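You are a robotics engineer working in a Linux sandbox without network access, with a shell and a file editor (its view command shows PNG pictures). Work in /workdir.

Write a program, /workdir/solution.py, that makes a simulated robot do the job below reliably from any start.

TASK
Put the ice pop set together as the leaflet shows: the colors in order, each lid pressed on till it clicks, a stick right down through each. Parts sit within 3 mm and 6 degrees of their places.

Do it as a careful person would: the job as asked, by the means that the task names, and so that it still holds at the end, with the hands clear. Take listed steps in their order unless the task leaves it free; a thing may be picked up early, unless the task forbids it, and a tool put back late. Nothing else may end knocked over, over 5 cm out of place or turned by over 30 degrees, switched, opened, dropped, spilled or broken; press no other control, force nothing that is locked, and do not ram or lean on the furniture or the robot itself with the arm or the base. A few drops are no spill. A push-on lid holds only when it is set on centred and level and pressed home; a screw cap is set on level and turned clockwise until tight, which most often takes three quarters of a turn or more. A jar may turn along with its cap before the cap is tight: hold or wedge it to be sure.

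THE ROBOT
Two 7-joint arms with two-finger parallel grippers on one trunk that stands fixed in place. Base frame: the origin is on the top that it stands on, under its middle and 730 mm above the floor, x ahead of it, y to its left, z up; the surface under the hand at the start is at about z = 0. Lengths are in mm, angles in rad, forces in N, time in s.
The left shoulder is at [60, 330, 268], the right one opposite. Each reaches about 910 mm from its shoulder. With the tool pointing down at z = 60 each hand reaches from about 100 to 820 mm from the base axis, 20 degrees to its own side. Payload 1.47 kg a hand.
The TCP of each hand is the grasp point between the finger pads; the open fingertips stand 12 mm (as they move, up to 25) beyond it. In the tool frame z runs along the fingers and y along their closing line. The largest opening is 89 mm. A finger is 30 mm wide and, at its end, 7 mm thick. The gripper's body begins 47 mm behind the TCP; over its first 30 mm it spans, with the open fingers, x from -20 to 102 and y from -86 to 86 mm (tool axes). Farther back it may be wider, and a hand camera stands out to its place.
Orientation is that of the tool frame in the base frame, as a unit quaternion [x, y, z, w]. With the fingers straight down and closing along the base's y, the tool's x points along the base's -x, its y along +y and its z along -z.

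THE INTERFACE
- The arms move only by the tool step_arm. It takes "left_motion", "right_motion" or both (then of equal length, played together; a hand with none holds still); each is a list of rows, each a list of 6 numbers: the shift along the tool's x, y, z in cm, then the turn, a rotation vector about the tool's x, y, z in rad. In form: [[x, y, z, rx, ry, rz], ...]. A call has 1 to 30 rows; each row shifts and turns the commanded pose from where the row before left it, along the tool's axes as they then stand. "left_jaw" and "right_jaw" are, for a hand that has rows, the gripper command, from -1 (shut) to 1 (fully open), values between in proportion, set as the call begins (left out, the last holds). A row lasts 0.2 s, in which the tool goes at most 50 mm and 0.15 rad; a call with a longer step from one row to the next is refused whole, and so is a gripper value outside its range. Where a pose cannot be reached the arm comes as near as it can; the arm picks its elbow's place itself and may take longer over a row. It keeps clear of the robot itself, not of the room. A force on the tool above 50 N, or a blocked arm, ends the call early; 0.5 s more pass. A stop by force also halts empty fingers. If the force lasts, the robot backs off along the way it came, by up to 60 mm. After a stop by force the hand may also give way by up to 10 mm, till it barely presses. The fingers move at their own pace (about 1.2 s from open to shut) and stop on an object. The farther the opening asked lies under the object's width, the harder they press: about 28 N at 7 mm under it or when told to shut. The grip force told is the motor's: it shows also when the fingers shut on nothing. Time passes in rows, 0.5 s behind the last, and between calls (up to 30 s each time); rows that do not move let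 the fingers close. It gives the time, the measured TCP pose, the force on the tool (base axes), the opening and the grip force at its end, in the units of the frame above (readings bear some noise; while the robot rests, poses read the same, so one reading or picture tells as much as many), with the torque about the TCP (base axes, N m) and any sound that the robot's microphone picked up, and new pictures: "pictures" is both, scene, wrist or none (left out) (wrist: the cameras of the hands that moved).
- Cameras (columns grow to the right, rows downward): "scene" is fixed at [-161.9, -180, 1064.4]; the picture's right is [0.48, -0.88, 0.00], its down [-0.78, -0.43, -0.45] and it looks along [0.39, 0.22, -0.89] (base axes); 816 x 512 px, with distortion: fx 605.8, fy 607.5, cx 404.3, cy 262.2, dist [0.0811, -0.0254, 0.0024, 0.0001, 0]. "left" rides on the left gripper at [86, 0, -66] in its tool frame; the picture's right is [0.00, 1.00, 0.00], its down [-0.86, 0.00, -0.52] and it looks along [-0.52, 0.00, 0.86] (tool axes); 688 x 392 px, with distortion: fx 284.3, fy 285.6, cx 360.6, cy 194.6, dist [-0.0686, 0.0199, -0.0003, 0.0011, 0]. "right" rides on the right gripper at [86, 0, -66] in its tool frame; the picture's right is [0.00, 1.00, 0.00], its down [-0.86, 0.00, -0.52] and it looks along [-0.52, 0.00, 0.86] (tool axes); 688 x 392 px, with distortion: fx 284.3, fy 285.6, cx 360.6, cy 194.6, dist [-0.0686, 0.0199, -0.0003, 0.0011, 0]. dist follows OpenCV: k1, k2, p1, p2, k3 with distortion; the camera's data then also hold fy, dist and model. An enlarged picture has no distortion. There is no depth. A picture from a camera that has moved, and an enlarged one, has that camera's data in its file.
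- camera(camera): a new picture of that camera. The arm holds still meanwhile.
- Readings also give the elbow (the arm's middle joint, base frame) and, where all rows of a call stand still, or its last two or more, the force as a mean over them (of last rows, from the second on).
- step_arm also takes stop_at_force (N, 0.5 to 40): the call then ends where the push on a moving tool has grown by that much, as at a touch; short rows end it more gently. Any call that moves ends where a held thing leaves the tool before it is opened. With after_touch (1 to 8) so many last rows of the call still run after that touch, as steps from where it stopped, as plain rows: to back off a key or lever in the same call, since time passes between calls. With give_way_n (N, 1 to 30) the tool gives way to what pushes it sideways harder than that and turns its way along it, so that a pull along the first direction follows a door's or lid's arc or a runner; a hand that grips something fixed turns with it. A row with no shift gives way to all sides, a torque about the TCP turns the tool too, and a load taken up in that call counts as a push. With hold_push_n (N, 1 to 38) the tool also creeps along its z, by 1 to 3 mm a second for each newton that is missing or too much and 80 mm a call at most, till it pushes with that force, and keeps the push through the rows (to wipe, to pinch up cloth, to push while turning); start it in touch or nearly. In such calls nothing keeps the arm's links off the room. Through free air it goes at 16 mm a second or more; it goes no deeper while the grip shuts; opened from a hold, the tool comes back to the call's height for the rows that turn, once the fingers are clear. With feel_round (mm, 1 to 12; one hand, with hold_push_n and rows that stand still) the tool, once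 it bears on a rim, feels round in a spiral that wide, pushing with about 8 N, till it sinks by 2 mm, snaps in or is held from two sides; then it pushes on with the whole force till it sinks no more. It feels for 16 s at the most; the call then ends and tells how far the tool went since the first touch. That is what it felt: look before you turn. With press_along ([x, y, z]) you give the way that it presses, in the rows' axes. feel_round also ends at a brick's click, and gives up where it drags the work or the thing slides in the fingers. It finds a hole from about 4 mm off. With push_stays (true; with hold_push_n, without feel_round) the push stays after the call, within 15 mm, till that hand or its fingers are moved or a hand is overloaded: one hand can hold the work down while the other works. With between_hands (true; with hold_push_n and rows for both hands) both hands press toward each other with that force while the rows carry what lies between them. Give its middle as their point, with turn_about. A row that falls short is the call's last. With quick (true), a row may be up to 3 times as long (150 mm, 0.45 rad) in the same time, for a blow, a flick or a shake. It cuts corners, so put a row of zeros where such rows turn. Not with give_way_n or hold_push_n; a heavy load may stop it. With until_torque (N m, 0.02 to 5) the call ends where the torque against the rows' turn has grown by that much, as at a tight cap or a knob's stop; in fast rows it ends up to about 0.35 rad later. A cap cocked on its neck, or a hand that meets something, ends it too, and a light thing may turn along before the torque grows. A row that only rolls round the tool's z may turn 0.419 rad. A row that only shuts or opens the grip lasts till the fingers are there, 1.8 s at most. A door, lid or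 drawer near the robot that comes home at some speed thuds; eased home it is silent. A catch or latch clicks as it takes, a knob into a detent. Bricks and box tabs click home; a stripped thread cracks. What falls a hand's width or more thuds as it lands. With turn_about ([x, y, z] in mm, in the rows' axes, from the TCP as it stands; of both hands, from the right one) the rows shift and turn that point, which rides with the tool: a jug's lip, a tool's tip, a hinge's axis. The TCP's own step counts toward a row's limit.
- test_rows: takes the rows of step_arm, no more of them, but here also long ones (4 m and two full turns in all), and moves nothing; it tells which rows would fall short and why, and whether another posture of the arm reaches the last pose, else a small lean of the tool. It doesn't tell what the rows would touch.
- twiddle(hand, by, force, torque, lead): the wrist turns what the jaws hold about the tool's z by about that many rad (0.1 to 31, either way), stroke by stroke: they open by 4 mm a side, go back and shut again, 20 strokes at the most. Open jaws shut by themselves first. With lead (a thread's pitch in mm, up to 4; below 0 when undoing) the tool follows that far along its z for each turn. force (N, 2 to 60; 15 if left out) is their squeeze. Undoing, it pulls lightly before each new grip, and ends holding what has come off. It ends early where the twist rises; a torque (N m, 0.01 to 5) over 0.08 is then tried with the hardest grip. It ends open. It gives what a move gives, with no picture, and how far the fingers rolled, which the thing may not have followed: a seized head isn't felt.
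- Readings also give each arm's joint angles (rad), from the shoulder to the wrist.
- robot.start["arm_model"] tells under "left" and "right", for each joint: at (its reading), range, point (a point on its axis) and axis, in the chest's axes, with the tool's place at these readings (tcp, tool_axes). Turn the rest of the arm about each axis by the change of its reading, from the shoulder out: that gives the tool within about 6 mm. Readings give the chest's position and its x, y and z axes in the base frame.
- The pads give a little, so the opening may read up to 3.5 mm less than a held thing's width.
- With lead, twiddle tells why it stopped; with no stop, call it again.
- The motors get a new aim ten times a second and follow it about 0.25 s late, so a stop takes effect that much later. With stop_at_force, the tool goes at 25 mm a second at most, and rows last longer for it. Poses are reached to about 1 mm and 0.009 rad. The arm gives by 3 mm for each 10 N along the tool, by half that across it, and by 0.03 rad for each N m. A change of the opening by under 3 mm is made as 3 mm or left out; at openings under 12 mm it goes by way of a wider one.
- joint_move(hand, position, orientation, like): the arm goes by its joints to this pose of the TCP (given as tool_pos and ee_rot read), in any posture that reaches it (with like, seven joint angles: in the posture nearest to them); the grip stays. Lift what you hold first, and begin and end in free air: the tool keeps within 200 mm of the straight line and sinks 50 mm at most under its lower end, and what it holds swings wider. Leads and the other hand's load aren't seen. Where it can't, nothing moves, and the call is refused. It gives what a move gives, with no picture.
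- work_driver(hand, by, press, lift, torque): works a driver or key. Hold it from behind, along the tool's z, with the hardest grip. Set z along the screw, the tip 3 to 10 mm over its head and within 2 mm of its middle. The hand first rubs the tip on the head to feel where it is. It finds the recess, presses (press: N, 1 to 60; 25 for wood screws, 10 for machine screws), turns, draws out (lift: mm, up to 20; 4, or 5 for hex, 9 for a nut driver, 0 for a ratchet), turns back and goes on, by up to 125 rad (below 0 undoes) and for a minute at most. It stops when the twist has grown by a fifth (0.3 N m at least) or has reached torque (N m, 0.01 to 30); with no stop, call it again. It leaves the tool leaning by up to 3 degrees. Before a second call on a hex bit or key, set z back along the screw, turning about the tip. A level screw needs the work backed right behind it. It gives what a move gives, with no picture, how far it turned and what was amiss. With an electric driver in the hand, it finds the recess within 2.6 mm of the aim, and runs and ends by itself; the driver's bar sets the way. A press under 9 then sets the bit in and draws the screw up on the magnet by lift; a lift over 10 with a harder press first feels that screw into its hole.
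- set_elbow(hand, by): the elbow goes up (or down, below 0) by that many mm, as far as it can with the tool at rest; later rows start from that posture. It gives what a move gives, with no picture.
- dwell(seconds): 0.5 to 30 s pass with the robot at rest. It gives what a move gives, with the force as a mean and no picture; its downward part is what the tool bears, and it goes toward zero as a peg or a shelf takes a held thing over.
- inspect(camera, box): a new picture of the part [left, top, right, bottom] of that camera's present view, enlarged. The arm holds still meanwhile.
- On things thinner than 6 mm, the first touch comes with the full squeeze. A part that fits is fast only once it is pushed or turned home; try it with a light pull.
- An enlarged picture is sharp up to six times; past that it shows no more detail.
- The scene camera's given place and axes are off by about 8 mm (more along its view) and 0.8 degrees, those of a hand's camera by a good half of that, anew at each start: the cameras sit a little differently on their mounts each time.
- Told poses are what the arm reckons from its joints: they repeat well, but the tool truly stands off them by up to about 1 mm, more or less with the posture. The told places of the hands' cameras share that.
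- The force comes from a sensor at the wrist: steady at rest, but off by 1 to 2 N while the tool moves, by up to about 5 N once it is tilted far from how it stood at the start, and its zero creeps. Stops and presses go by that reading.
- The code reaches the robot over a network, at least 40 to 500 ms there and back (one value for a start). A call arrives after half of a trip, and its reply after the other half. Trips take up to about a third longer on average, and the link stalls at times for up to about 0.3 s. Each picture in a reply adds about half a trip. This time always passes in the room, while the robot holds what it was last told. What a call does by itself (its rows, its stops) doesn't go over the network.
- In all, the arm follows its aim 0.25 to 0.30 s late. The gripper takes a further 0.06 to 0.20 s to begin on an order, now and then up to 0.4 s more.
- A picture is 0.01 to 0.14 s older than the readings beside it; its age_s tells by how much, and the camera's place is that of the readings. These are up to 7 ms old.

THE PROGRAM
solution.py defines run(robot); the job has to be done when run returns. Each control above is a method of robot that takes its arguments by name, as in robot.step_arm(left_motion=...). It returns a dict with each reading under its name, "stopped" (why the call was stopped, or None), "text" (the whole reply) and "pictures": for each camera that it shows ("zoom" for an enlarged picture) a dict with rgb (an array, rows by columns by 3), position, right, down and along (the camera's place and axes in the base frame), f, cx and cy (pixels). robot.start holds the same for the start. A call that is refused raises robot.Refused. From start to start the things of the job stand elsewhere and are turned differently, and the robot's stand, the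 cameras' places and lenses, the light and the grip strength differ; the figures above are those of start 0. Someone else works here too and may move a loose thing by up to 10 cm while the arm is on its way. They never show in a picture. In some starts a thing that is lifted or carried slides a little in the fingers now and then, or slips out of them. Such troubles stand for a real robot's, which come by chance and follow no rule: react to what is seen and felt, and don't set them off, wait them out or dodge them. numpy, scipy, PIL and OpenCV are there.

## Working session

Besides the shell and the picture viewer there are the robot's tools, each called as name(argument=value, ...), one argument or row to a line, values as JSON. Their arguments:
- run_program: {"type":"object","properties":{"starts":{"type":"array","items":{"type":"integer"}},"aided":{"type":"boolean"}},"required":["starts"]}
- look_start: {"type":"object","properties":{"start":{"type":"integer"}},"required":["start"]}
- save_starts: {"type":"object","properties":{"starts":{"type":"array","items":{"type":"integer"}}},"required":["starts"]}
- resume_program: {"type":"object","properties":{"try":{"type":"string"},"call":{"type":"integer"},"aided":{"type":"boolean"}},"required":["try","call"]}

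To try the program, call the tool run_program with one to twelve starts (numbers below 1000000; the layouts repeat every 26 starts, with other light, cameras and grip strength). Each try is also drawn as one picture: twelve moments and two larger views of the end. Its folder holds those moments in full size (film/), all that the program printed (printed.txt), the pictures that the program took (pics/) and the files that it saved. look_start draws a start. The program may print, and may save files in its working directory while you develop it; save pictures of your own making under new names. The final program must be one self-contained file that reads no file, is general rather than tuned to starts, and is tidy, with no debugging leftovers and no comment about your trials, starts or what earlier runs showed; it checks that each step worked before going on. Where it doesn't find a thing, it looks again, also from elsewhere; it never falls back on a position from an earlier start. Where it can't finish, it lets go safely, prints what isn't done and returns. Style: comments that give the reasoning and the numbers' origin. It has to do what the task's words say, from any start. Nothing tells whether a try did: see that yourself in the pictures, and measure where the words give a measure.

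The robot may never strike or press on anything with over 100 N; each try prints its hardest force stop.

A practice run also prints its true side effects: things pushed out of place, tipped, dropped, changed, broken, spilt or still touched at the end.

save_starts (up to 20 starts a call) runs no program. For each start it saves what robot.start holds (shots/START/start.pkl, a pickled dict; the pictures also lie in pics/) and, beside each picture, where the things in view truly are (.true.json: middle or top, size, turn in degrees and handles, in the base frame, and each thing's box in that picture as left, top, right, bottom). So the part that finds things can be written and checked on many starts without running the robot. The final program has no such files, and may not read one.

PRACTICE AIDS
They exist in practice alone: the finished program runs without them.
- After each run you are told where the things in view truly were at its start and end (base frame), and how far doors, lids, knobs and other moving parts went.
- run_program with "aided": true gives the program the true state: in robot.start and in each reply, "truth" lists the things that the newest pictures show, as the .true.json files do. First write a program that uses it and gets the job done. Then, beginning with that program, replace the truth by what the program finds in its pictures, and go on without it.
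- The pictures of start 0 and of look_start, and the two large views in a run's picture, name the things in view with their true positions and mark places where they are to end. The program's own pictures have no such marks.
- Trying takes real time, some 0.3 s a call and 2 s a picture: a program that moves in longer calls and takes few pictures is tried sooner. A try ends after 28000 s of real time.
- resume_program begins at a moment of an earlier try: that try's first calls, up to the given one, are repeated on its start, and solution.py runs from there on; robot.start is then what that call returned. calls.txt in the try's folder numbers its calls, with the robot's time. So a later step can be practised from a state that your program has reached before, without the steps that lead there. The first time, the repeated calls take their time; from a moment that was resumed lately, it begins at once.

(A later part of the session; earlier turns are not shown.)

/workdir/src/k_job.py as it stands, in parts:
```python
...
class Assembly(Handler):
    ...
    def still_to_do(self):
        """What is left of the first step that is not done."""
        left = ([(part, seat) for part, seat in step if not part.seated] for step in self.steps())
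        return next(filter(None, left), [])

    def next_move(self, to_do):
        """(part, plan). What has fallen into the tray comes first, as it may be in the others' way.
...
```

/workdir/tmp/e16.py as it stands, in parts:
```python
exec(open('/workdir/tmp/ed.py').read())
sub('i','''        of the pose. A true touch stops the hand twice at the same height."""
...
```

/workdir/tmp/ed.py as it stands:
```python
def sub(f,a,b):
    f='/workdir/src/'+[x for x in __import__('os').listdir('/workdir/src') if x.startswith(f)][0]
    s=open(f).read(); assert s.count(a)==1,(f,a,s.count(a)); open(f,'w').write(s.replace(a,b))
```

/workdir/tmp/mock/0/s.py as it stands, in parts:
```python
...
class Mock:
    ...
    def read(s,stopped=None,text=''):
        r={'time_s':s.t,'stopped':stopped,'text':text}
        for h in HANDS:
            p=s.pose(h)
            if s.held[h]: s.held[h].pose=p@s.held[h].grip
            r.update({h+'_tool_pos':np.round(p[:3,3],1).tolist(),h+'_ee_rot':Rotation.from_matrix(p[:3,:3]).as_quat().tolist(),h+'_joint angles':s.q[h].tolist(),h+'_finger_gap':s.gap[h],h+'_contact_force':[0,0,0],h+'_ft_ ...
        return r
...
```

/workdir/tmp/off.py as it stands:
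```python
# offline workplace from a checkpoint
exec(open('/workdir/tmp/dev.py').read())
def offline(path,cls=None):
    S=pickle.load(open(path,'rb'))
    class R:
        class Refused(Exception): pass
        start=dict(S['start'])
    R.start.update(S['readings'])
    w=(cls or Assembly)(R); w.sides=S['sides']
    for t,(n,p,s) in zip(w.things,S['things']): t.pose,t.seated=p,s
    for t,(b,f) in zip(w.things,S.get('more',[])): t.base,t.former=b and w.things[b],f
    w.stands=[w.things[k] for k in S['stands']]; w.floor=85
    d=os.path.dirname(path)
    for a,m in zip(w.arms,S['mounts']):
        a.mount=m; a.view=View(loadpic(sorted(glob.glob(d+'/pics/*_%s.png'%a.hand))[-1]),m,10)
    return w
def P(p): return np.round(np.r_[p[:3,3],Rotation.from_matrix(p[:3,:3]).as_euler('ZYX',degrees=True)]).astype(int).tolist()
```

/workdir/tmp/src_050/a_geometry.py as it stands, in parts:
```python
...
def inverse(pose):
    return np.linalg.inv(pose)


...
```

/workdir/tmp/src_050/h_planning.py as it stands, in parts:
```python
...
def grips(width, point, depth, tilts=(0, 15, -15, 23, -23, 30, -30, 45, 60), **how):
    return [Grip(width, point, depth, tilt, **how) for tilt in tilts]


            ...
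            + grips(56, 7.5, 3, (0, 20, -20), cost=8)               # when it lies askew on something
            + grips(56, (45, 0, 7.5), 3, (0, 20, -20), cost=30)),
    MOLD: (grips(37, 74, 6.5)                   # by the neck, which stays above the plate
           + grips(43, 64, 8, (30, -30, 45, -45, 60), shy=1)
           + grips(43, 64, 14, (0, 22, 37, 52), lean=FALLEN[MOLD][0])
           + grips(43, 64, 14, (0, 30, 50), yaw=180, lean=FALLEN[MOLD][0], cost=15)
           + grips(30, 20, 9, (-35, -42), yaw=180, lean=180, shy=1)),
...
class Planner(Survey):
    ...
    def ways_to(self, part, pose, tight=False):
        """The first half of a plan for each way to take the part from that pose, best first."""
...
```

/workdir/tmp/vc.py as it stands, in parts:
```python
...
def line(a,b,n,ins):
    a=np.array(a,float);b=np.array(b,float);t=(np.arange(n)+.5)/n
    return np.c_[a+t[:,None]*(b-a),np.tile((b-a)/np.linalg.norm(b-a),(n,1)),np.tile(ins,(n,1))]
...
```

```bash
cd /workdir; cat tmp/ed.py; cat > tmp/e1.py <<'EOF'
exec(open('/workdir/tmp/ed.py').read())
sub('h', '''            + grips(56, (45, 0, 7.5), 3, (0, 20, -20), cost=30)),
''', '''            + grips(56, (45, 0, 7.5), 3, (0, 20, -20), cost=30)
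            # With one edge against something: by the other, and the middle hole. There the corners
            # of a finger 30 mm wide meet the wall 10.4 mm from the plate's middle line.
            + grips(17.6, (0, 19.2, 5), 3.5, [0], cost=35) + grips(17.6, (0, -19.2, 5), 3.5, [0], cost=35)),
''')
EOF
python tmp/e1.py; cat tmp/dev.py | head -30; cat > tmp/t71.py <<'EOF'
exec(open('/workdir/tmp/off.py').read())
import time
for cp in ('cp_212','cp_255','cp_285'):
    w=offline('/workdir/runs/051_start95/%s.pkl'%cp); t=time.time()
    part=w.plate; print(cp,P(part.pose),P(inverse(w.tray.pose)@part.pose))
    ways=w.ways_to(part,part.pose,True); print('%.0fs'%(time.time()-t),[(round(p.cost),p.arm.hand[0],p.grip.width,p.grip.tilt,p.grip.slant,P(p.pick)) for p in ways][:12])
    try:
        part,p=w.next_move(w.still_to_do()); print(part.name,round(p.cost),p.arm.hand,p.grip.width,P(p.pick),P(p.place),bool(p.seat.supports))
    except Trouble as e: print(e)
EOF
python tmp/t71.py; cat tmp/main_drop.py; cat tmp/main_full.py; cat tmp/main_final.py
```

```text
def sub(f,a,b):
    f='/workdir/src/'+[x for x in __import__('os').listdir('/workdir/src') if x.startswith(f)][0]
    s=open(f).read(); assert s.count(a)==1,(f,a,s.count(a)); open(f,'w').write(s.replace(a,b))
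import json,glob,pickle,time,sys,os
exec(''.join(open(f).read() for f in sorted(glob.glob('/workdir/src/[a-y]_*.py'))))
np.set_printoptions(precision=2,suppress=True,linewidth=170)
def keep(*a): pass
def loadpic(f):
    d=json.load(open(f[:-4]+'.json')); d['rgb']=cv2.imread(f)[:,:,::-1].copy(); return d
def overlay(view,things,others=None,rgb=None,scale=1):
    im=np.clip(view.rgb*view.gray,0,255).astype(np.uint8)[:,:,::-1].copy() if rgb is None else rgb[:,:,::-1].copy()
    im=cv2.resize(im,None,fx=scale,fy=scale,interpolation=cv2.INTER_CUBIC)
    for t in things:
        e=Edges(view,t,others or Solids([]))
        if not len(e.points): continue
        e.match(t.pose,3); m=e.misses(t.pose); p=view.project(carry(t.pose,e.points))
        for q,w,mm in zip(p,e.weight,m):
            cv2.circle(im,tuple(np.rint(((q+.5)*scale-.5)*16).astype(int)),12,(0,255,0) if w>.5 and abs(mm)<1 else ((0,255,255) if w>.5 else (255,0,255)),-1,cv2.LINE_AA,4)
    return im[::-1,::-1]
def sheet(ims,cols,out='/workdir/tmp/a.png'):
    H=max(i.shape[0] for i in ims); W=max(i.shape[1] for i in ims)
    ims=[np.pad(i,((0,H-i.shape[0]),(0,W-i.shape[1]),(0,0))) for i in ims]
    while len(ims)%cols: ims.append(ims[0]*0)
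    cv2.imwrite(out,np.vstack([np.hstack(ims[i:i+cols]) for i in range(0,len(ims),cols)]))
def p6(p): return np.r_[p[:3,3],Rotation.from_matrix(p[:3,:3]).as_euler('ZYX',degrees=True)]
def s6(p): return np.r_[p[:3,3],Rotation.from_matrix(p[:3,:3]).as_rotvec(degrees=True)]
def note(*a): pass
def mkthing(n,p):
    sh={'leaflet':(BOARD,'paper'),'tray':(TRAY,'teal'),'stick block':(BLOCK,'brown'),'rack plate':(PLATE,'white'),'stand':(STAND,'white'),'stick':(STICK,'wood')}.get(n) or ({'mold':MOLD,'lid':LID}[n.split()[1]],n.split()[0])
    return Thing(n,*sh,pose=p)
_J={}
def load_case(run,n):
    c=pickle.load(open(f'/workdir/runs/{run}/cases/{n:03d}.pkl','rb'))
cp_212 [216, -64, 0, 94, 0, 0] [35, -91, 0, 180, 0, 0]
0s [(48, 'l', 17.6, 0, 0.0, [197, -65, 26, -86, 0, 180]), (50, 'r', 17.6, 0, 0.0, [197, -65, 26, -86, 0, 180])]
rack plate 48 left 17.6 [197, -65, 26, -86, 0, 180] [284, -25, 98, -85, 0, 180] True
cp_255 [216, -64, 0, 94, 0, 0] [35, -91, 0, 180, 0, 0]
0s [(36, 'l', 17.6, 0, 0.0, [197, -65, 26, -86, 0, 180]), (38, 'r', 17.6, 0, 0.0, [197, -65, 26, 94, 0, -180]), (38, 'r', 17.6, 0, 0.0, [197, -65, 26, -86, 0, 180]), (42, 'l', 17.6, 0, 0.0, [197, -65, 26, 94, 0, -180])]
rack plate 36 left 17.6 [197, -65, 26, -86, 0, 180] [322, -22, 98, 95, 0, 180] True
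cp_285 [216, -64, 0, 94, 0, 0] [35, -91, 0, 180, 0, 0]
0s [(35, 'l', 17.6, 0, 0.0, [197, -65, 26, -86, 0, 180]), (38, 'r', 17.6, 0, 0.0, [197, -65, 26, 94, 0, -180]), (39, 'r', 17.6, 0, 0.0, [197, -65, 26, -86, 0, 180]), (43, 'l', 17.6, 0, 0.0, [197, -65, 26, 94, 0, -180])]
rack plate 35 left 17.6 [197, -65, 26, -86, 0, 180] [284, -25, 98, -85, 0, 180] True
def inject(w,chance,salt):
    R=np.random.default_rng(int(abs(w.readings['left_tool_pos'][0])*10)+int(w.arms[0].view.focal[0]*100)+salt); done=set(); pick=w.pick; tj=w.turn_joints; due={}
    def pick2(part,plan):
        pick(part,plan); due.clear()
        if part not in done and R.uniform()<chance[part.shape]: due[part]=R.integers(0,4); done.add(part)
    def tj2(arm,pose,like):
        if arm.load in due:
            due[arm.load]-=1
            if due[arm.load]<0:
                part=arm.load; due.clear(); mid=arm.joints+R.uniform()*(like-arm.joints); tj(arm,arm.kinematics.forward(mid)[0][0],mid)
                log('TROUBLE INJECT %d %d %d'%tuple(part.middle))
                w.robot.step_arm(**{arm.hand+'_motion':[[0.]*6]*3,arm.hand+'_jaw':min(2*(arm.gap+9)/WIDEST-1,1)})
                w.glide(arm,gap=0,pause=8)
        return tj(arm,pose,like)
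    w.pick,w.turn_joints=pick2,tj2
def run(robot):
    import traceback
    w=Assembly(Spy(robot)); w.dev_start={k:v for k,v in robot.start.items() if k!='pictures'}
    keepv=[]; look=w.look
    def look2(arm):
        v=look(arm); keepv.append((w.robot.n,arm.hand,dict((k,x) for k,x in w.readings.items() if k not in('pictures',)))); return v
    w.look=look2
    try:
        try: w.find_everything()
        finally: pickle.dump(dict(keep=keepv,start=w.dev_start,sides=w.sides,things=[(th.name,th.pose) for th in w.things],mounts=[a.mount for a in w.arms]),open('survey.pkl','wb'))
        checkpoint(w,'survey')
        inject(w,{STAND:.4,PLATE:.4,MOLD:.25,LID:.25,STICK:.35},2)
        w.assemble(); w.withdraw()
    except Exception:
        log(traceback.format_exc()); print(traceback.format_exc()[-150:])
def run(robot):
    import traceback
    w=Assembly(Spy(robot)); w.dev_start={k:v for k,v in robot.start.items() if k!='pictures'}
    keepv=[]; look=w.look
    def look2(arm):
        v=look(arm); keepv.append((w.robot.n,arm.hand,dict((k,x) for k,x in w.readings.items() if k not in('pictures',)))); return v
    w.look=look2
    try:
        try: w.find_everything()
        finally: pickle.dump(dict(keep=keepv,start=w.dev_start,sides=w.sides,things=[(th.name,th.pose) for th in w.things],mounts=[a.mount for a in w.arms]),open('survey.pkl','wb'))
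        checkpoint(w,'survey')
        w.assemble(); w.withdraw()
    except Exception:
        log(traceback.format_exc()); print(traceback.format_exc()[-300:])


def run(robot):
    job = Assembly(robot)
    try:
        job.find_everything()
        job.assemble()
    except Trouble as trouble:
        print(f"Not finished: {trouble}.")
        parts = [*job.stands, job.plate, *job.molds, *job.lids, *job.sticks]
        print("Not in place:", ", ".join(part.name for part in parts if not part.seated) or "none")
    finally:
        job.withdraw()
```

```bash
cd /workdir; python tmp/sm.py 051_start92 | cut -c1-900; grep -n "PLAN\|TROUBLE\|placed\|NUDGE\|SEEN" runs/051_start92/log.txt | cut -c1-210 | head -70
```

```text
051_start92:  cal:plate 4 0.94 cal:plate 4 0.97 survey#64 a< a<-45~? [#102 left hand cannot get down to stand] a<-30~ a<-30 [#144 stand DROP] a> [#182 stand missing] a> [#240 stand does not lie in hand as it should]!?!?!?!?!?!?!?!?!?!?!?!?!?!?!? a> [#327 stand missing] a> [#372 stand missing] a<-15 [#412 stand missing] a>45~! a> rP> [#533 rack plate misfit] rM< oM<-15 yM< gM< pM< rL< [#716 red lid misfit] oL< [#770 orange lid misfit] yL< gL> pL> i> i> i> i> i<
  SEEN left [-1.24, -0.4] [-2.23, -2.13] [-0.3, -1.32] [-0.01, -0.41] [-0.43, -2.49] [3.82, 3.91, 3.98, 3.98, 3.98]
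  NUDGE orange lid left [-2.15, 1.8, 0.0] left [-0.28, 0.18, -0.0] force [-0.2, -0.5, 0.3]
  NUDGE purple lid left [-2.29, 0.14, 0.0] left [0.34, -0.59, 0.1] force [-0.5, -0.5, 0.3]
  SEEN left [-1.37, -1.21] [-0.53, -2.68] [0.54, -2.11] [-0.25, -1.36] [2.17, -0.7] [3.87, 3.69, 3.86, 4.0, 4.0]
  NUDGE red lid left [-1.04, 0.94, 0.0] left [0.13, -0.58, 0.1] force [-0.6, -0.9, 2.7]
  NUDGE orange lid left [-2.09, 0.18, 0.0] left [0.63, 0.08, 0.2] force [-0.6, -0.2, 0.4]
  NUDGE yellow lid left [-1.57, -0.59, 0.0] left [0.25, 0.44, -0.1] force [-0.6, -0.3, 0.3]
  NUDGE purple lid left [-0.35, -1.72, -0.0] left [-0.24, -0.12, -0.6] force [-2.3, 0.5, 1.0]
  SEEN left [-0.25, -1.28] [-0.51, -1.54] [-0.8, -1.68] [-0.26, -2.25] [-1.48, -2.94] [3.6, 3.8, 3.9, 3.79, 2.73]
  NUDGE yellow lid left [-1.46, 0.51, 0.0] left [-0.34, -0.23, -0.2] force [-0.5, -0.1, 0.5]
  NUDGE green lid left [-1.89, 0.01, 0.0] left [-0.39, -0.06, -0.0] force [-0.7, 0.1, 0.4]
  NUDGE purple lid left [-2.57, 0.95, 0.0] left [-0.4, 0.05, 0.0] force [-0.6, 0.1, 0.6]
  SEEN left [-2.45, -0.45] [-0.5, -1.05] [-1.0, -1.83] [-1.17, -1.41] [-0.11, -1.46] [3.91, 3.72, 3.89, 3.93, 3.93]
  NUDGE red lid left [-0.6, 1.99, 0.0] left [-0.33, -0.0, -0.1] force [-0.7, 0.1, 0.5]
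  NUDGE yellow lid left [-1.61, 0.66, 0.0] left [-0.01, -0.06, 0.0] force [0.0, -0.4, 3.1]
  NUDGE green lid left [-1.28, 0.84, 0.0] left [0.27, -0.12, -0.0] force [-0.2, 0.1, 0.4]
  SEEN left [-1.34, -1.29] [-0.67, -0.93] [-0.12, -2.22] [-0.97, 0.35] [-0.22, -1.26] [3.96, 3.91, 3.78, 4.0, 4.0]
  NUDGE red lid left [-1.3, 1.08, 0.0] left [0.32, 0.05, 0.2] force [-0.5, -0.1, 0.7]
  NUDGE yellow lid left [-2.01, -0.12, 0.0] left [-0.05, 0.33, -0.2] force [-0.1, 0.2, 0.3]
  SEEN left [-0.65, -1.18] [-0.64, -0.0] [-0.2, 0.71] [-0.94, 1.1] [-0.19, -0.59] [4.0, 3.99, 3.95, 4.0, 4.0]
  low: id orange mold 0.44/0.43; id orange mold 0.48/0.45; id stand 0.37/0.44; #178 stand 0.52; #178 stand 0.43; #182 stand 0.37; #182 stand 0.41; #218 stand 0.32; #233 stand 0.31; #233 stand 0.28; #233 stand 0.36; #236 stand 0.26; #236 stand 0.38; #236 stand 0.32
   t 2061.0 cpu 249
115:PLAN stand left tilt 0 width 12 cost 6.39  [317.2, 399.3, 66.9, 129.1, 0.0, -180.0] [317.2, 36.6, 70.9, 6.1, -0.0, -180.0]
168:placed stand off seat [-0.5, -0.6, 0.0, -179.9, 0.0, 0.0] in tray [-138.5, -0.6, 4.0, -179.9, 0.0, 0.0]
170:PLAN stand left tilt -45 width 56 cost 81.93 relay [114.7, 443.8, 61.7, -2.6, 45.0, 180.0] [187.9, 120.0, 61.7, -0.0, 45.0, 180.0]
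183:TROUBLE the left hand cannot get down to the stand
187:PLAN stand left tilt -30 width 7 cost 23.46 relay [94.3, 460.9, 98.9, 131.6, 30.0, 180.0] [170.7, 192.3, 98.9, -45.0, 30.0, 180.0]
230:placed stand off seat [0.0, -0.1, 0.0, -179.2, 0.0, 0.0] in tray [49.9, 130.1, -0.0, 84.7, 0.0, 0.0]
232:PLAN stand left tilt -30 width 12 cost 19.07  [170.1, 207.2, 71.1, -89.2, 30.0, -180.0] [292.9, 311.4, 75.1, 6.0, 30.0, -180.0]
254:TROUBLE the stand slipped out of the hand
277:PLAN stand right tilt 0 width 12 cost 4.84  [400.2, 256.6, 66.9, 14.9, -0.0, -180.0] [290.2, 311.1, 70.9, 6.0, 0.0, -180.0]
300:TROUBLE the stand is not where it was
327:PLAN stand right tilt 0 width 12 cost 4.99  [398.8, 255.9, 66.9, -165.7, -0.0, 180.0] [290.2, 311.1, 70.9, 6.0, 0.0, -180.0]
386:TROUBLE the stand does not lie in the hand as it should
457:PLAN stand right tilt 0 width 56 cost 8.69  [170.3, 93.1, 66.6, 1.6, 0.0, -180.0] [287.3, 310.9, 70.6, 96.5, -0.0, -180.0]
485:TROUBLE the stand is not where it was
514:PLAN stand right tilt 0 width 56 cost 8.84  [170.0, 92.7, 66.6, -176.5, -0.0, -180.0] [287.3, 310.9, 70.6, 96.5, -0.0, -180.0]
542:TROUBLE the stand is not where it was
571:PLAN stand left tilt -15 width 12 cost 10.94  [170.2, 94.0, 70.0, -88.1, 15.0, 180.0] [286.2, 310.8, 74.0, 6.5, 15.0, -180.0]
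594:TROUBLE the stand is not where it was
626:PLAN stand right tilt 45 width 12 cost 4.61 relay [171.6, 67.5, 58.3, 90.2, -45.1, 180.0] [170.0, 89.8, 57.0, -90.0, 45.0, 180.0]
674:placed stand off seat [-0.3, 0.9, 0.0, 179.5, -0.0, 0.0] in tray [-37.6, 138.3, -0.0, 83.1, -0.0, 0.0]
676:PLAN stand right tilt 0 width 56 cost 8.70  [169.7, 120.9, 66.6, -0.5, 0.0, 180.0] [287.3, 310.9, 70.6, 96.5, -0.0, -180.0]
727:placed stand off seat [0.4, -1.2, 0.0, -180.0, 0.0, 0.0] in tray [138.4, -1.2, 4.0, -180.0, 0.0, 0.0]
729:PLAN rack plate right tilt 0 width 56 cost 0.06  [444.3, 129.7, 23.1, 83.4, 0.0, 180.0] [304.1, 173.3, 95.1, 96.6, 0.0, 180.0]
775:TROUBLE in place the rack plate does not go into its place
811:placed rack plate off seat [0.4, -0.8, 0.0, 0.1, -0.0, -0.0] in tray [0.5, -2.1, 72.0, 0.0, 0.0, -0.0]
813:PLAN red mold left tilt 0 width 37 cost 7.97  [241.0, 545.3, 91.7, 45.0, -0.0, 180.0] [315.6, 74.2, 111.7, -53.6, 0.0, -180.0]
860:placed red mold off seat [0.4, 1.0, -0.0, 164.7, 0.0, 0.0] in tray [-97.9, -1.8, 20.0, 165.0, 0.0, 0.0]
862:PLAN orange mold left tilt -15 width 37 cost 12.03  [94.1, 561.4, 94.7, 75.0, 15.0, 180.0] [307.7, 128.7, 114.7, -53.4, 15.0, -180.0]
910:placed orange mold off seat [-0.1, 0.1, 0.0, 134.6, 0.0, 0.0] in tray [-47.8, -2.9, 20.0, 134.7, 0.0, 0.0]
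912:PLAN yellow mold left tilt 0 width 37 cost 5.97  [512.4, 418.4, 91.7, 0.0, -0.0, -180.0] [305.0, 175.4, 111.7, -83.5, 0.0, 180.0]
954:placed yellow mold off seat [-0.1, -1.6, 0.0, -180.0, 0.0, 0.0] in tray [2.1, -3.4, 20.0, -179.8, 0.0, 0.0]
956:PLAN green mold left tilt 0 width 37 cost 9.42  [394.4, 587.9, 91.7, -15.0, 0.0, -180.0] [298.3, 224.9, 111.7, -83.4, 0.0, -180.0]
1002:placed green mold off seat [-0.4, -0.5, 0.0, -164.6, 0.0, -0.0] in tray [51.4, -3.7, 20.0, -164.5, 0.0, 0.0]
1004:PLAN purple mold left tilt 0 width 37 cost 11.79  [434.1, 509.0, 91.7, -30.0, -0.0, -180.0] [294.3, 274.3, 111.7, -83.6, 0.0, -180.0]
1053:placed purple mold off seat [0.0, -0.2, -0.0, -149.8, 0.0, -0.0] in tray [101.8, -3.6, 20.0, -149.7, 0.0, -0.0]
1055:PLAN red lid left tilt 0 width 16 cost 0.14  [340.3, -117.3, 37.5, -120.0, 0.0, -180.0] [315.1, 75.8, 128.5, -83.7, 0.0, -180.0]
1092:TROUBLE in place the red lid does not go into its place
1128:placed red lid off seat [-0.9, -1.9, -0.0, 135.7, 0.0, -0.0] in tray [-97.7, -1.3, 91.0, -59.3, 0.0, -0.0]
1130:PLAN orange lid left tilt 0 width 16 cost 1.13  [113.3, -130.3, 37.5, -165.0, 0.0, -180.0] [310.6, 125.7, 128.5, -83.9, 0.0, -180.0]
1170:TROUBLE in place the orange lid does not go into its place
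1209:placed orange lid off seat [1.0, -0.3, 0.0, -150.4, 0.0, 0.0] in tray [-48.8, -2.7, 91.0, -15.6, 0.0, -0.0]
1211:PLAN yellow lid left tilt 0 width 16 cost 14.30  [217.8, -213.6, 37.5, -90.0, 0.0, -180.0] [305.6, 175.3, 128.5, -83.4, 0.0, -180.0]
1264:placed yellow lid off seat [-0.4, -0.1, -0.0, 90.0, 0.0, -0.0] in tray [2.2, -2.9, 91.0, -89.7, 0.0, -0.0]
1266:PLAN green lid right tilt 0 width 16 cost 1.44  [266.3, -60.4, 37.5, 30.0, 0.0, -180.0] [300.4, 224.3, 128.5, 96.8, -0.0, -180.0]
1331:placed green lid off seat [-1.1, -3.1, -0.0, 135.0, 0.0, -0.0] in tray [49.2, -0.7, 91.0, -29.6, 0.0, -0.0]
1333:PLAN purple lid right tilt 0 width 16 cost 1.93  [345.3, -221.3, 37.5, -30.0, -0.0, 180.0] [294.7, 274.4, 128.5, 96.7, -0.0, -180.0]
1401:placed purple lid off seat [1.0, -0.8, 0.0, -179.8, 0.0, 0.0] in tray [98.1, -3.2, 91.0, 30.5, 0.0, 0.0]
1403:PLAN stick right tilt 0 width 6 cost 0.17  [425.5, -214.5, 139.7, 81.1, -0.0, -180.0] [314.5, 75.9, 158.7, 82.1, 0.0, -180.0]
1443:placed stick off seat [0.3, 0.5, 0.0, 44.8, -0.2, -0.0] in tray [-100.5, -2.5, 24.0, -14.5, -0.2, -0.0]
1445:PLAN stick right tilt 0 width 6 cost 0.17  [431.0, -178.9, 139.7, 81.1, -0.0, -180.0] [310.5, 124.6, 158.7, 80.7, 0.0, -180.0]
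1484:placed stick off seat [0.6, -0.1, 0.0, -0.6, -0.0, -0.1] in tray [-51.2, -3.8, 24.0, -16.2, -0.0, -0.1]
1486:PLAN stick right tilt 0 width 6 cost 0.16  [436.6, -143.4, 139.7, 81.1, -0.0, -180.0] [305.1, 175.3, 158.7, 81.6, 0.0, -180.0]
1525:placed stick off seat [-0.9, 0.8, -0.0, 75.1, -0.0, 0.2] in tray [0.3, -2.2, 24.0, -14.6, -0.0, 0.2]
1527:PLAN stick right tilt 0 width 6 cost 0.16  [442.1, -107.8, 139.7, 81.1, -0.0, -180.0] [297.7, 221.8, 158.7, 81.8, 0.0, -180.0]
1567:placed stick off seat [0.6, -0.4, 0.0, 15.3, -0.1, -0.0] in tray [49.8, -1.8, 24.0, -14.3, -0.1, -0.0]
1569:PLAN stick left tilt 0 width 6 cost 3.41  [447.6, -72.2, 139.7, -38.9, 0.0, -180.0] [294.7, 270.6, 158.7, -8.1, -0.0, 180.0]
1619:placed stick off seat [-1.3, -1.6, -0.0, -14.6, 0.1, -0.3] in tray [99.7, -5.3, 24.0, 15.9, 0.1, -0.3]
1630:SEEN left [-1.24, -0.4] [-2.23, -2.13] [-0.3, -1.32] [-0.01, -0.41] [-0.43, -2.49] [3.82, 3.91, 3.98, 3.98, 3.98]
1648:NUDGE orange lid left [-2.15, 1.8, 0.0] left [-0.28, 0.18, -0.0] force [-0.2, -0.5, 0.3]
1673:NUDGE purple lid left [-2.29, 0.14, 0.0] left [0.34, -0.59, 0.1] force [-0.5, -0.5, 0.3]
1686:SEEN left [-1.37, -1.21] [-0.53, -2.68] [0.54, -2.11] [-0.25, -1.36] [2.17, -0.7] [3.87, 3.69, 3.86, 4.0, 4.0]
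1705:NUDGE red lid left [-1.04, 0.94, 0.0] left [0.13, -0.58, 0.1] force [-0.6, -0.9, 2.7]
1730:NUDGE orange lid left [-2.09, 0.18, 0.0] left [0.63, 0.08, 0.2] force [-0.6, -0.2, 0.4]
1755:NUDGE yellow lid left [-1.57, -0.59, 0.0] left [0.25, 0.44, -0.1] force [-0.6, -0.3, 0.3]
1778:NUDGE purple lid left [-0.35, -1.72, -0.0] left [-0.24, -0.12, -0.6] force [-2.3, 0.5, 1.0]
1791:SEEN left [-0.25, -1.28] [-0.51, -1.54] [-0.8, -1.68] [-0.26, -2.25] [-1.48, -2.94] [3.6, 3.8, 3.9, 3.79, 2.73]
1810:NUDGE yellow lid left [-1.46, 0.51, 0.0] left [-0.34, -0.23, -0.2] force [-0.5, -0.1, 0.5]
1833:NUDGE green lid left [-1.89, 0.01, 0.0] left [-0.39, -0.06, -0.0] force [-0.7, 0.1, 0.4]
1858:NUDGE purple lid left [-2.57, 0.95, 0.0] left [-0.4, 0.05, 0.0] force [-0.6, 0.1, 0.6]
1871:SEEN left [-2.45, -0.45] [-0.5, -1.05] [-1.0, -1.83] [-1.17, -1.41] [-0.11, -1.46] [3.91, 3.72, 3.89, 3.93, 3.93]
```

```bash
cd /workdir; sed -n '277,400p' runs/051_start92/log.txt | grep -v "^  #" | cut -c1-200 | head -70; cat tmp/fs.py; ls runs/051_start92/fits | sed -n '1,60p' | tr '\n' ' '
```

```text
PLAN stand right tilt 0 width 12 cost 4.84  [400.2, 256.6, 66.9, 14.9, -0.0, -180.0] [290.2, 311.1, 70.9, 6.0, 0.0, -180.0]
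   #169 t=340.1 step_ r [21.7, -546.3, 539.4] F [0.0, -0.3, -0.2] gap 27.9 q [-1.72, -0.56, -0.01, 1.59, -0.01, 2.11, 0.01] {'right_jaw': -0.36936936936936937}  
vantage [0.0, 0.0, 0.0] 0.85 33.14
   #170 t=342.4 joint l [386.1, 441.8, 348.2] F [-0.6, 0.9, -0.4] gap 10.1 q [-0.19, -0.35, 0.04, 2.05, -0.25, 1.59, 1.45]   
   #171 t=344.9 joint l [207.4, 588.8, 450.7] F [-0.1, 0.8, 0.1] gap 10.1 q [-0.94, -0.45, 0.0, 1.82, -0.14, 1.85, 0.74]   
   #172 t=346.6 joint l [21.8, 546.3, 540.0] F [-0.2, 0.2, 0.4] gap 10.1 q [-1.72, -0.56, -0.01, 1.59, -0.0, 2.1, 0.01]   
   #173 t=349.5 joint r [313.3, -599.3, 493.5] F [0.0, -0.5, -0.1] gap 27.9 q [-0.82, -0.21, 0.0, 1.48, -0.0, 1.87, 0.26]   
   #174 t=352.2 joint r [560.6, -271.8, 402.7] F [0.0, -0.4, -0.1] gap 27.9 q [0.09, 0.13, 0.03, 1.38, -0.01, 1.63, 0.53]   
   #175 t=354.9 joint r [365.4, 195.3, 273.5] F [0.0, -0.6, 0.1] gap 27.9 q [1.02, 0.48, 0.03, 1.27, -0.02, 1.39, 0.79]   
   #176 t=356.2 joint r [401.2, 255.7, 143.7] F [-0.3, -0.7, -0.1] gap 27.9 q [1.02, 0.83, 0.03, 1.06, -0.03, 1.25, 0.8]   
   #178 inspect right [209, 92, 516, 266]
measure stand share 0.52 pose [407.5, 258.7, 0.0, 102.8, -0.0, -0.0] change [0.1, -7.6, 0.0, -2.1, -0.0, 0.0]
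      fit picture 24
measure stand share 0.43 pose [401.1, 257.3, -0.1, 102.8, -0.0, -0.0] change [0.4, -1.1, -0.1, -2.1, -0.0, -0.0]
      fit picture 25
   #179 t=359.8 joint r [407.3, 258.8, 143.3] F [-0.1, -0.4, -0.2] gap 27.9 q [1.02, 0.87, 0.03, 1.01, -0.02, 1.26, 0.83]   
test_rows every row is in reach
   #181 t=361.4 step_ r [407.0, 258.8, 112.5] F [0.0, -0.2, 0.0] gap 27.9 q [1.02, 0.89, 0.03, 1.05, -0.02, 1.2, 0.82]   
   #182 inspect right [179, 97, 552, 309]
measure stand share 0.37 pose [415.0, 260.4, 0.0, 103.8, -0.0, -0.0] change [0.0, -7.7, 0.0, 1.0, 0.0, -0.0]
      fit picture 26
measure stand share 0.41 pose [409.2, 259.1, -0.1, 102.9, -0.0, -0.0] change [-0.0, -1.7, -0.1, 0.1, -0.0, -0.0]
      fit picture 27
TROUBLE the stand is not where it was
   #183 t=363.2 step_ r [407.1, 258.8, 112.7] F [0.0, -0.3, 0.0] gap 27.9 q [1.02, 0.89, 0.03, 1.05, -0.02, 1.2, 0.82] {'right_jaw': -0.3716216216216216}  
   #184 t=364.7 step_ r [407.0, 258.6, 135.1] F [-0.1, -0.4, -0.4] gap 27.9 q [1.02, 0.87, 0.03, 1.02, -0.02, 1.25, 0.82]   
   #185 t=368.0 joint r [567.8, -330.2, 413.3] F [0.0, -0.4, -0.1] gap 27.9 q [0.02, 0.16, -0.02, 1.31, -0.0, 1.67, 0.41]   
   #186 t=370.0 joint r [173.0, -524.0, 536.3] F [0.0, -0.3, 0.2] gap 27.9 q [-1.0, -0.55, -0.02, 1.6, -0.01, 2.09, 0.02]   
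   #187 t=371.6 joint r [21.8, -545.1, 539.7] F [-0.1, -0.3, -0.1] gap 27.9 q [-1.73, -0.56, -0.01, 1.59, -0.01, 2.11, 0.01]   
   #188 t=374.5 joint l [204.6, 517.9, 482.2] F [-0.6, 0.9, 0.2] gap 10.1 q [-0.72, -0.59, -0.01, 1.81, -0.17, 2.0, 0.68]   
   #189 t=376.5 joint l [309.5, 347.7, 427.3] F [-0.6, 1.1, 0.0] gap 10.1 q [0.27, -0.6, -0.0, 2.01, -0.33, 1.89, 1.34]   
   #190 t=378.5 joint l [243.4, 146.0, 375.3] F [0.8, 0.6, 0.4] gap 10.1 q [1.32, -0.62, -0.03, 2.22, -0.5, 1.8, 2.03]   
   #192 camera left 
   #193 t=383.0 joint l [310.8, 262.5, 374.7] F [1.5, -0.3, 1.3] gap 10.1 q [0.26, -1.23, 0.0, 2.64, 0.0, 1.19, 0.0]   
   #195 camera left 
   #196 t=387.5 joint l [310.9, 397.9, 375.0] F [0.6, -0.5, 1.6] gap 10.1 q [-0.68, -0.63, -0.04, 2.23, 0.47, 1.77, -1.98]   
   #198 camera left 
fits 0.80 [400.6, 257.7, 0.0, 104.3, -0.0, -0.0] 0.36 0.72 [398.7, 257.4, 4.8, -74.5, 0.3, -9.5] 0.42
identify stand 0.77 0.36 [400.6, 257.7, 0.0, 104.3, -0.0, -0.0]
   #199 t=395.9 joint l [470.2, 283.0, 240.5] F [-1.2, 0.9, 0.2] gap 10.1 q [-0.09, 0.14, 0.12, 1.82, 0.14, 1.59, -2.79]   
   #201 inspect left [269, 80, 452, 185]
   #202 t=400.3 joint l [401.9, 255.7, 256.5] F [-0.3, 0.6, 0.5] gap 10.1 q [0.21, -0.43, 0.01, 2.37, 0.0, 1.19, -0.83]   
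   #204 inspect left [281, 74, 440, 164]
   #205 t=404.7 joint l [330.7, 232.4, 240.6] F [1.0, 0.2, 0.7] gap 10.1 q [0.55, -0.94, 0.02, 2.83, -0.38, 1.01, 1.08]   
   #207 inspect left [268, 80, 452, 184]
   #208 t=408.3 joint l [398.5, 260.7, 256.1] F [0.0, 0.3, 0.1] gap 10.1 q [0.21, -0.44, -0.01, 2.38, -0.0, 1.2, 2.3]   
   #210 inspect left [281, 75, 440, 165]
fits 0.76 [398.8, 255.9, 0.0, 104.3, -0.0, 0.0] 0.20 0.69 [397.6, 256.8, 0.4, 101.8, -0.0, 0.7] 0.25
identify stand 0.75 0.20 [398.8, 255.9, 0.0, 104.3, -0.0, 0.0]
CHECKPOINT 210 stand t 409.4 cpu 121
PLAN stand right tilt 0 width 12 cost 4.99  [398.8, 255.9, 66.9, -165.7, -0.0, 180.0] [290.2, 311.1, 70.9, 6.0, 0.0, -180.0]
   #211 t=423.5 step_ r [22.1, -546.3, 539.9] F [-0.1, -0.3, -0.1] gap 27.9 q [-1.72, -0.56, -0.01, 1.59, -0.0, 2.11, 0.01] {'right_jaw': -0.36936936936936937}  
vantage [0.0, 0.0, 0.0] 0.85 33.14
   #212 t=426.8 joint l [287.2, 551.3, 409.5] F [0.1, 0.5, 0.2] gap 10.1 q [-0.75, -0.5, -0.01, 1.98, -0.01, 1.66, 1.15]   
   #213 t=429.0 joint l [21.9, 546.2, 540.5] F [-0.5, 0.4, 0.6] gap 10.1 q [-1.73, -0.56, -0.01, 1.59, -0.0, 2.11, 0.0]   
   #214 t=430.7 joint r [175.6, -524.7, 536.2] F [0.0, -0.5, -0.1] gap 27.9 q [-1.01, -0.55, -0.01, 1.6, -0.01, 2.09, 0.02]   
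   #215 t=432.9 joint r [562.7, -326.5, 413.6] F [0.4, -0.3, -0.1] gap 27.9 q [0.01, 0.14, 0.0, 1.33, 0.0, 1.67, -1.17]   
   #216 t=435.1 joint r [398.0, 256.8, 142.2] F [-0.1, -0.3, -0.1] gap 27.9 q [1.02, 0.84, 0.05, 1.06, -0.04, 1.25, -2.33]   
   #218 inspect right [217, 97, 513, 266]
measure stand share 0.55 pose [409.0, 258.3, 0.0, 104.6, -0.0, -0.0] change [-0.2, -10.5, 0.0, 0.2, -0.0, -0.0]
      fit picture 28
measure stand share 0.32 pose [399.5, 255.9, 0.0, 104.5, -0.0, 0.0] change [-0.2, -0.7, 0.0, 0.2, -0.0, -0.0]
      fit picture 29
   #219 t=437.9 joint r [408.8, 258.7, 143.1] F [-0.3, -0.4, 0.0] gap 27.9 q [1.01, 0.87, 0.05, 0.99, -0.04, 1.28, -2.34]   
test_rows every row is in reach
   #221 t=439.5 step_ r [409.4, 258.1, 112.5] F [0.0, -0.4, 0.1] gap 27.9 q [1.01, 0.89, 0.05, 1.06, -0.05, 1.19, -2.34]   
   #222 inspect right [189, 106, 545, 309]
measure stand share 0.58 pose [409.2, 258.2, 0.1, 105.0, -0.0, 0.0] change [-0.2, -0.2, 0.1, 0.5, -0.0, 0.0]
      fit picture 30
measure stand share 0.58 pose [409.2, 258.2, 0.1, 105.0, -0.0, -0.0] change [-0.2, -0.2, 0.1, 0.4, -0.0, 0.0]
import sys,cv2,numpy as np
run=sys.argv[1]; ims=[cv2.imread(f'/workdir/runs/{run}/fits/{int(n):03d}.jpg') for n in sys.argv[2:]]
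cols=2 if len(ims)<=6 else 3
W=1376//cols; ims=[cv2.resize(i,(W,int(W*392/688)),interpolation=cv2.INTER_AREA) for i in ims]
while len(ims)%cols: ims.append(ims[0]*0)
cv2.imwrite('/workdir/tmp/a.png',np.vstack([np.hstack(ims[i:i+cols]) for i in range(0,len(ims),cols)]))
001.jpg 002.jpg 003.jpg 004.jpg 005.jpg 006.jpg 007.jpg 008.jpg 009.jpg 010.jpg 011.jpg 012.jpg 013.jpg 014.jpg 015.jpg 016.jpg 017.jpg 018.jpg 019.jpg 020.jpg 021.jpg 022.jpg 023.jpg 024.jpg 025.jpg 026.jpg 027.jpg 028.jpg 029.jpg 030.jpg 031.jpg 032.jpg 033.jpg 034.jpg 035.jpg 036.jpg 037.jpg 038.jpg 039.jpg 040.jpg 041.jpg 042.jpg 043.jpg 044.jpg 045.jpg 046.jpg 047.jpg 048.jpg 049.jpg 050.jpg 051.jpg 052.jpg 053.jpg 054.jpg 055.jpg 056.jpg 057.jpg 058.jpg 059.jpg 060.jpg 
```

```bash
cd /workdir; python tmp/fs.py 051_start92 24 25 26 27 28 30; sed -n '457,626p' runs/051_start92/log.txt | grep -v "^  *#" | cut -c1-170 | head -60
```

```text
PLAN stand right tilt 0 width 56 cost 8.69  [170.3, 93.1, 66.6, 1.6, 0.0, -180.0] [287.3, 310.9, 70.6, 96.5, -0.0, -180.0]
vantage [0.0, 0.0, 0.0] 0.85 36.84
measure stand share 0.25 pose [177.3, 94.2, -0.0, -0.2, 0.0, 0.0] change [7.1, 0.9, -0.0, -1.9, -0.0, 0.0]
      fit picture 42
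measure stand share 0.15 pose [171.9, 93.8, -0.1, 0.4, 0.0, 0.0] change [1.6, 0.7, -0.1, -1.2, -0.0, 0.0]
      fit picture 43
vantage [35.0, 0.0, 50.0] 0.76 40.00
measure stand share 0.28 pose [177.5, 95.5, -0.1, 0.1, 0.0, 0.0] change [7.3, 2.2, -0.1, -1.5, 0.0, 0.0]
      fit picture 44
measure stand share 0.21 pose [174.7, 94.8, -0.2, 1.8, 0.0, 0.0] change [4.5, 1.6, -0.2, 0.2, -0.0, 0.0]
      fit picture 45
vantage [0.0, -70.0, 0.0] 0.75 36.84
measure stand share 0.29 pose [179.2, 88.0, -0.0, -2.2, 0.0, -0.0] change [8.8, -5.4, -0.0, -3.8, 0.0, -0.0]
      fit picture 46
measure stand share 0.22 pose [166.6, 90.6, 0.1, 0.1, 0.0, -0.0] change [-3.8, -2.3, 0.1, -1.6, 0.0, -0.0]
      fit picture 47
TROUBLE the stand is not where it was
fits 0.61 [170.9, 86.5, 0.0, 0.6, 0.0, 0.0] 0.34 0.66 [167.5, 124.9, 31.8, -179.7, -9.7, -92.8] 0.72 0.53 [174.4, 44.2, 29.4, 9.9, 11.6, -89.4] 0.37
identify stand 0.71 0.72 [167.5, 124.9, 31.8, -179.7, -9.7, -92.8]
fits 0.67 [170.0, 92.7, 0.0, 3.5, 0.0, -0.0] 0.13 0.61 [169.5, 90.8, 1.2, 0.2, 1.8, -1.9] 0.18
identify stand 0.66 0.13 [170.0, 92.7, 0.0, 3.5, 0.0, -0.0]
CHECKPOINT 357 stand t 637.2 cpu 164
PLAN stand right tilt 0 width 56 cost 8.84  [170.0, 92.7, 66.6, -176.5, -0.0, -180.0] [287.3, 310.9, 70.6, 96.5, -0.0, -180.0]
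vantage [0.0, 0.0, 0.0] 0.85 36.84
measure stand share 0.24 pose [163.8, 93.2, -0.0, 1.8, 0.0, 0.0] change [-6.2, 0.9, -0.0, -1.7, 0.0, 0.0]
      fit picture 48
measure stand share 0.18 pose [168.4, 95.1, -0.0, 3.4, 0.0, 0.0] change [-1.5, 2.5, -0.0, -0.1, 0.0, 0.0]
      fit picture 49
vantage [35.0, 0.0, 50.0] 0.76 40.00
measure stand share 0.35 pose [163.5, 94.3, -0.1, -0.3, 0.0, 0.0] change [-6.4, 2.0, -0.1, -3.8, -0.0, 0.0]
      fit picture 50
measure stand share 0.15 pose [168.0, 95.2, -0.1, 2.6, 0.0, 0.0] change [-1.9, 2.6, -0.1, -0.9, 0.0, 0.0]
      fit picture 51
vantage [0.0, 70.0, 0.0] 0.75 36.84
measure stand share 0.27 pose [163.9, 87.1, -0.0, 3.0, 0.0, 0.0] change [-6.4, -5.2, -0.0, -0.5, 0.0, 0.0]
      fit picture 52
measure stand share 0.17 pose [169.1, 94.5, 0.1, 3.6, 0.0, 0.0] change [-0.8, 1.9, 0.1, 0.0, 0.0, 0.0]
      fit picture 53
TROUBLE the stand is not where it was
fits 0.60 [170.9, 95.9, 0.0, 1.2, 0.0, 0.0] 0.30 0.64 [167.1, 110.0, 19.4, 2.6, 3.4, 42.2] 0.42
identify stand 0.68 0.42 [167.1, 110.0, 19.4, 2.6, 3.4, 42.2]
fits 0.68 [170.2, 92.9, 0.0, 1.9, 0.0, -0.0] 0.10 0.63 [167.8, 107.5, 7.9, 177.1, -5.8, -14.2] 0.19
identify stand 0.67 0.10 [170.2, 92.9, 0.0, 1.9, 0.0, -0.0]
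CHECKPOINT 402 stand t 720.3 cpu 182
PLAN stand left tilt -15 width 12 cost 10.94  [170.2, 94.0, 70.0, -88.1, 15.0, 180.0] [286.2, 310.8, 74.0, 6.5, 15.0, -180.0]
vantage [0.0, 0.0, 0.0] 0.85 33.92
measure stand share 0.24 pose [169.0, 86.2, -0.0, 3.9, 0.0, -0.0] change [-1.4, -6.6, -0.0, 1.9, 0.0, -0.0]
      fit picture 54
measure stand share 0.19 pose [168.1, 93.5, 0.0, -0.2, 0.0, -0.0] change [-2.1, 0.7, 0.0, -2.1, 0.0, 0.0]
      fit picture 55
vantage [35.0, 0.0, 50.0] 0.76 40.00
measure stand share 0.24 pose [169.1, 84.5, -0.0, 4.5, 0.0, -0.0] change [-1.3, -8.3, -0.0, 2.6, 0.0, 0.0]
      fit picture 56
measure stand share 0.29 pose [167.9, 93.2, 0.0, 0.0, 0.0, -0.0] change [-2.3, 0.5, 0.0, -1.9, 0.0, 0.0]
      fit picture 57
vantage [0.0, -70.0, 0.0] 0.75 33.92
measure stand share 0.27 pose [176.0, 89.3, 0.1, 0.5, 0.0, -0.0] change [5.7, -3.7, 0.1, -1.4, 0.0, -0.0]
      fit picture 58
measure stand share 0.19 pose [169.6, 91.8, -0.1, 2.2, 0.0, -0.0] change [-0.6, -1.1, -0.1, 0.3, -0.0, -0.0]
      fit picture 59
```

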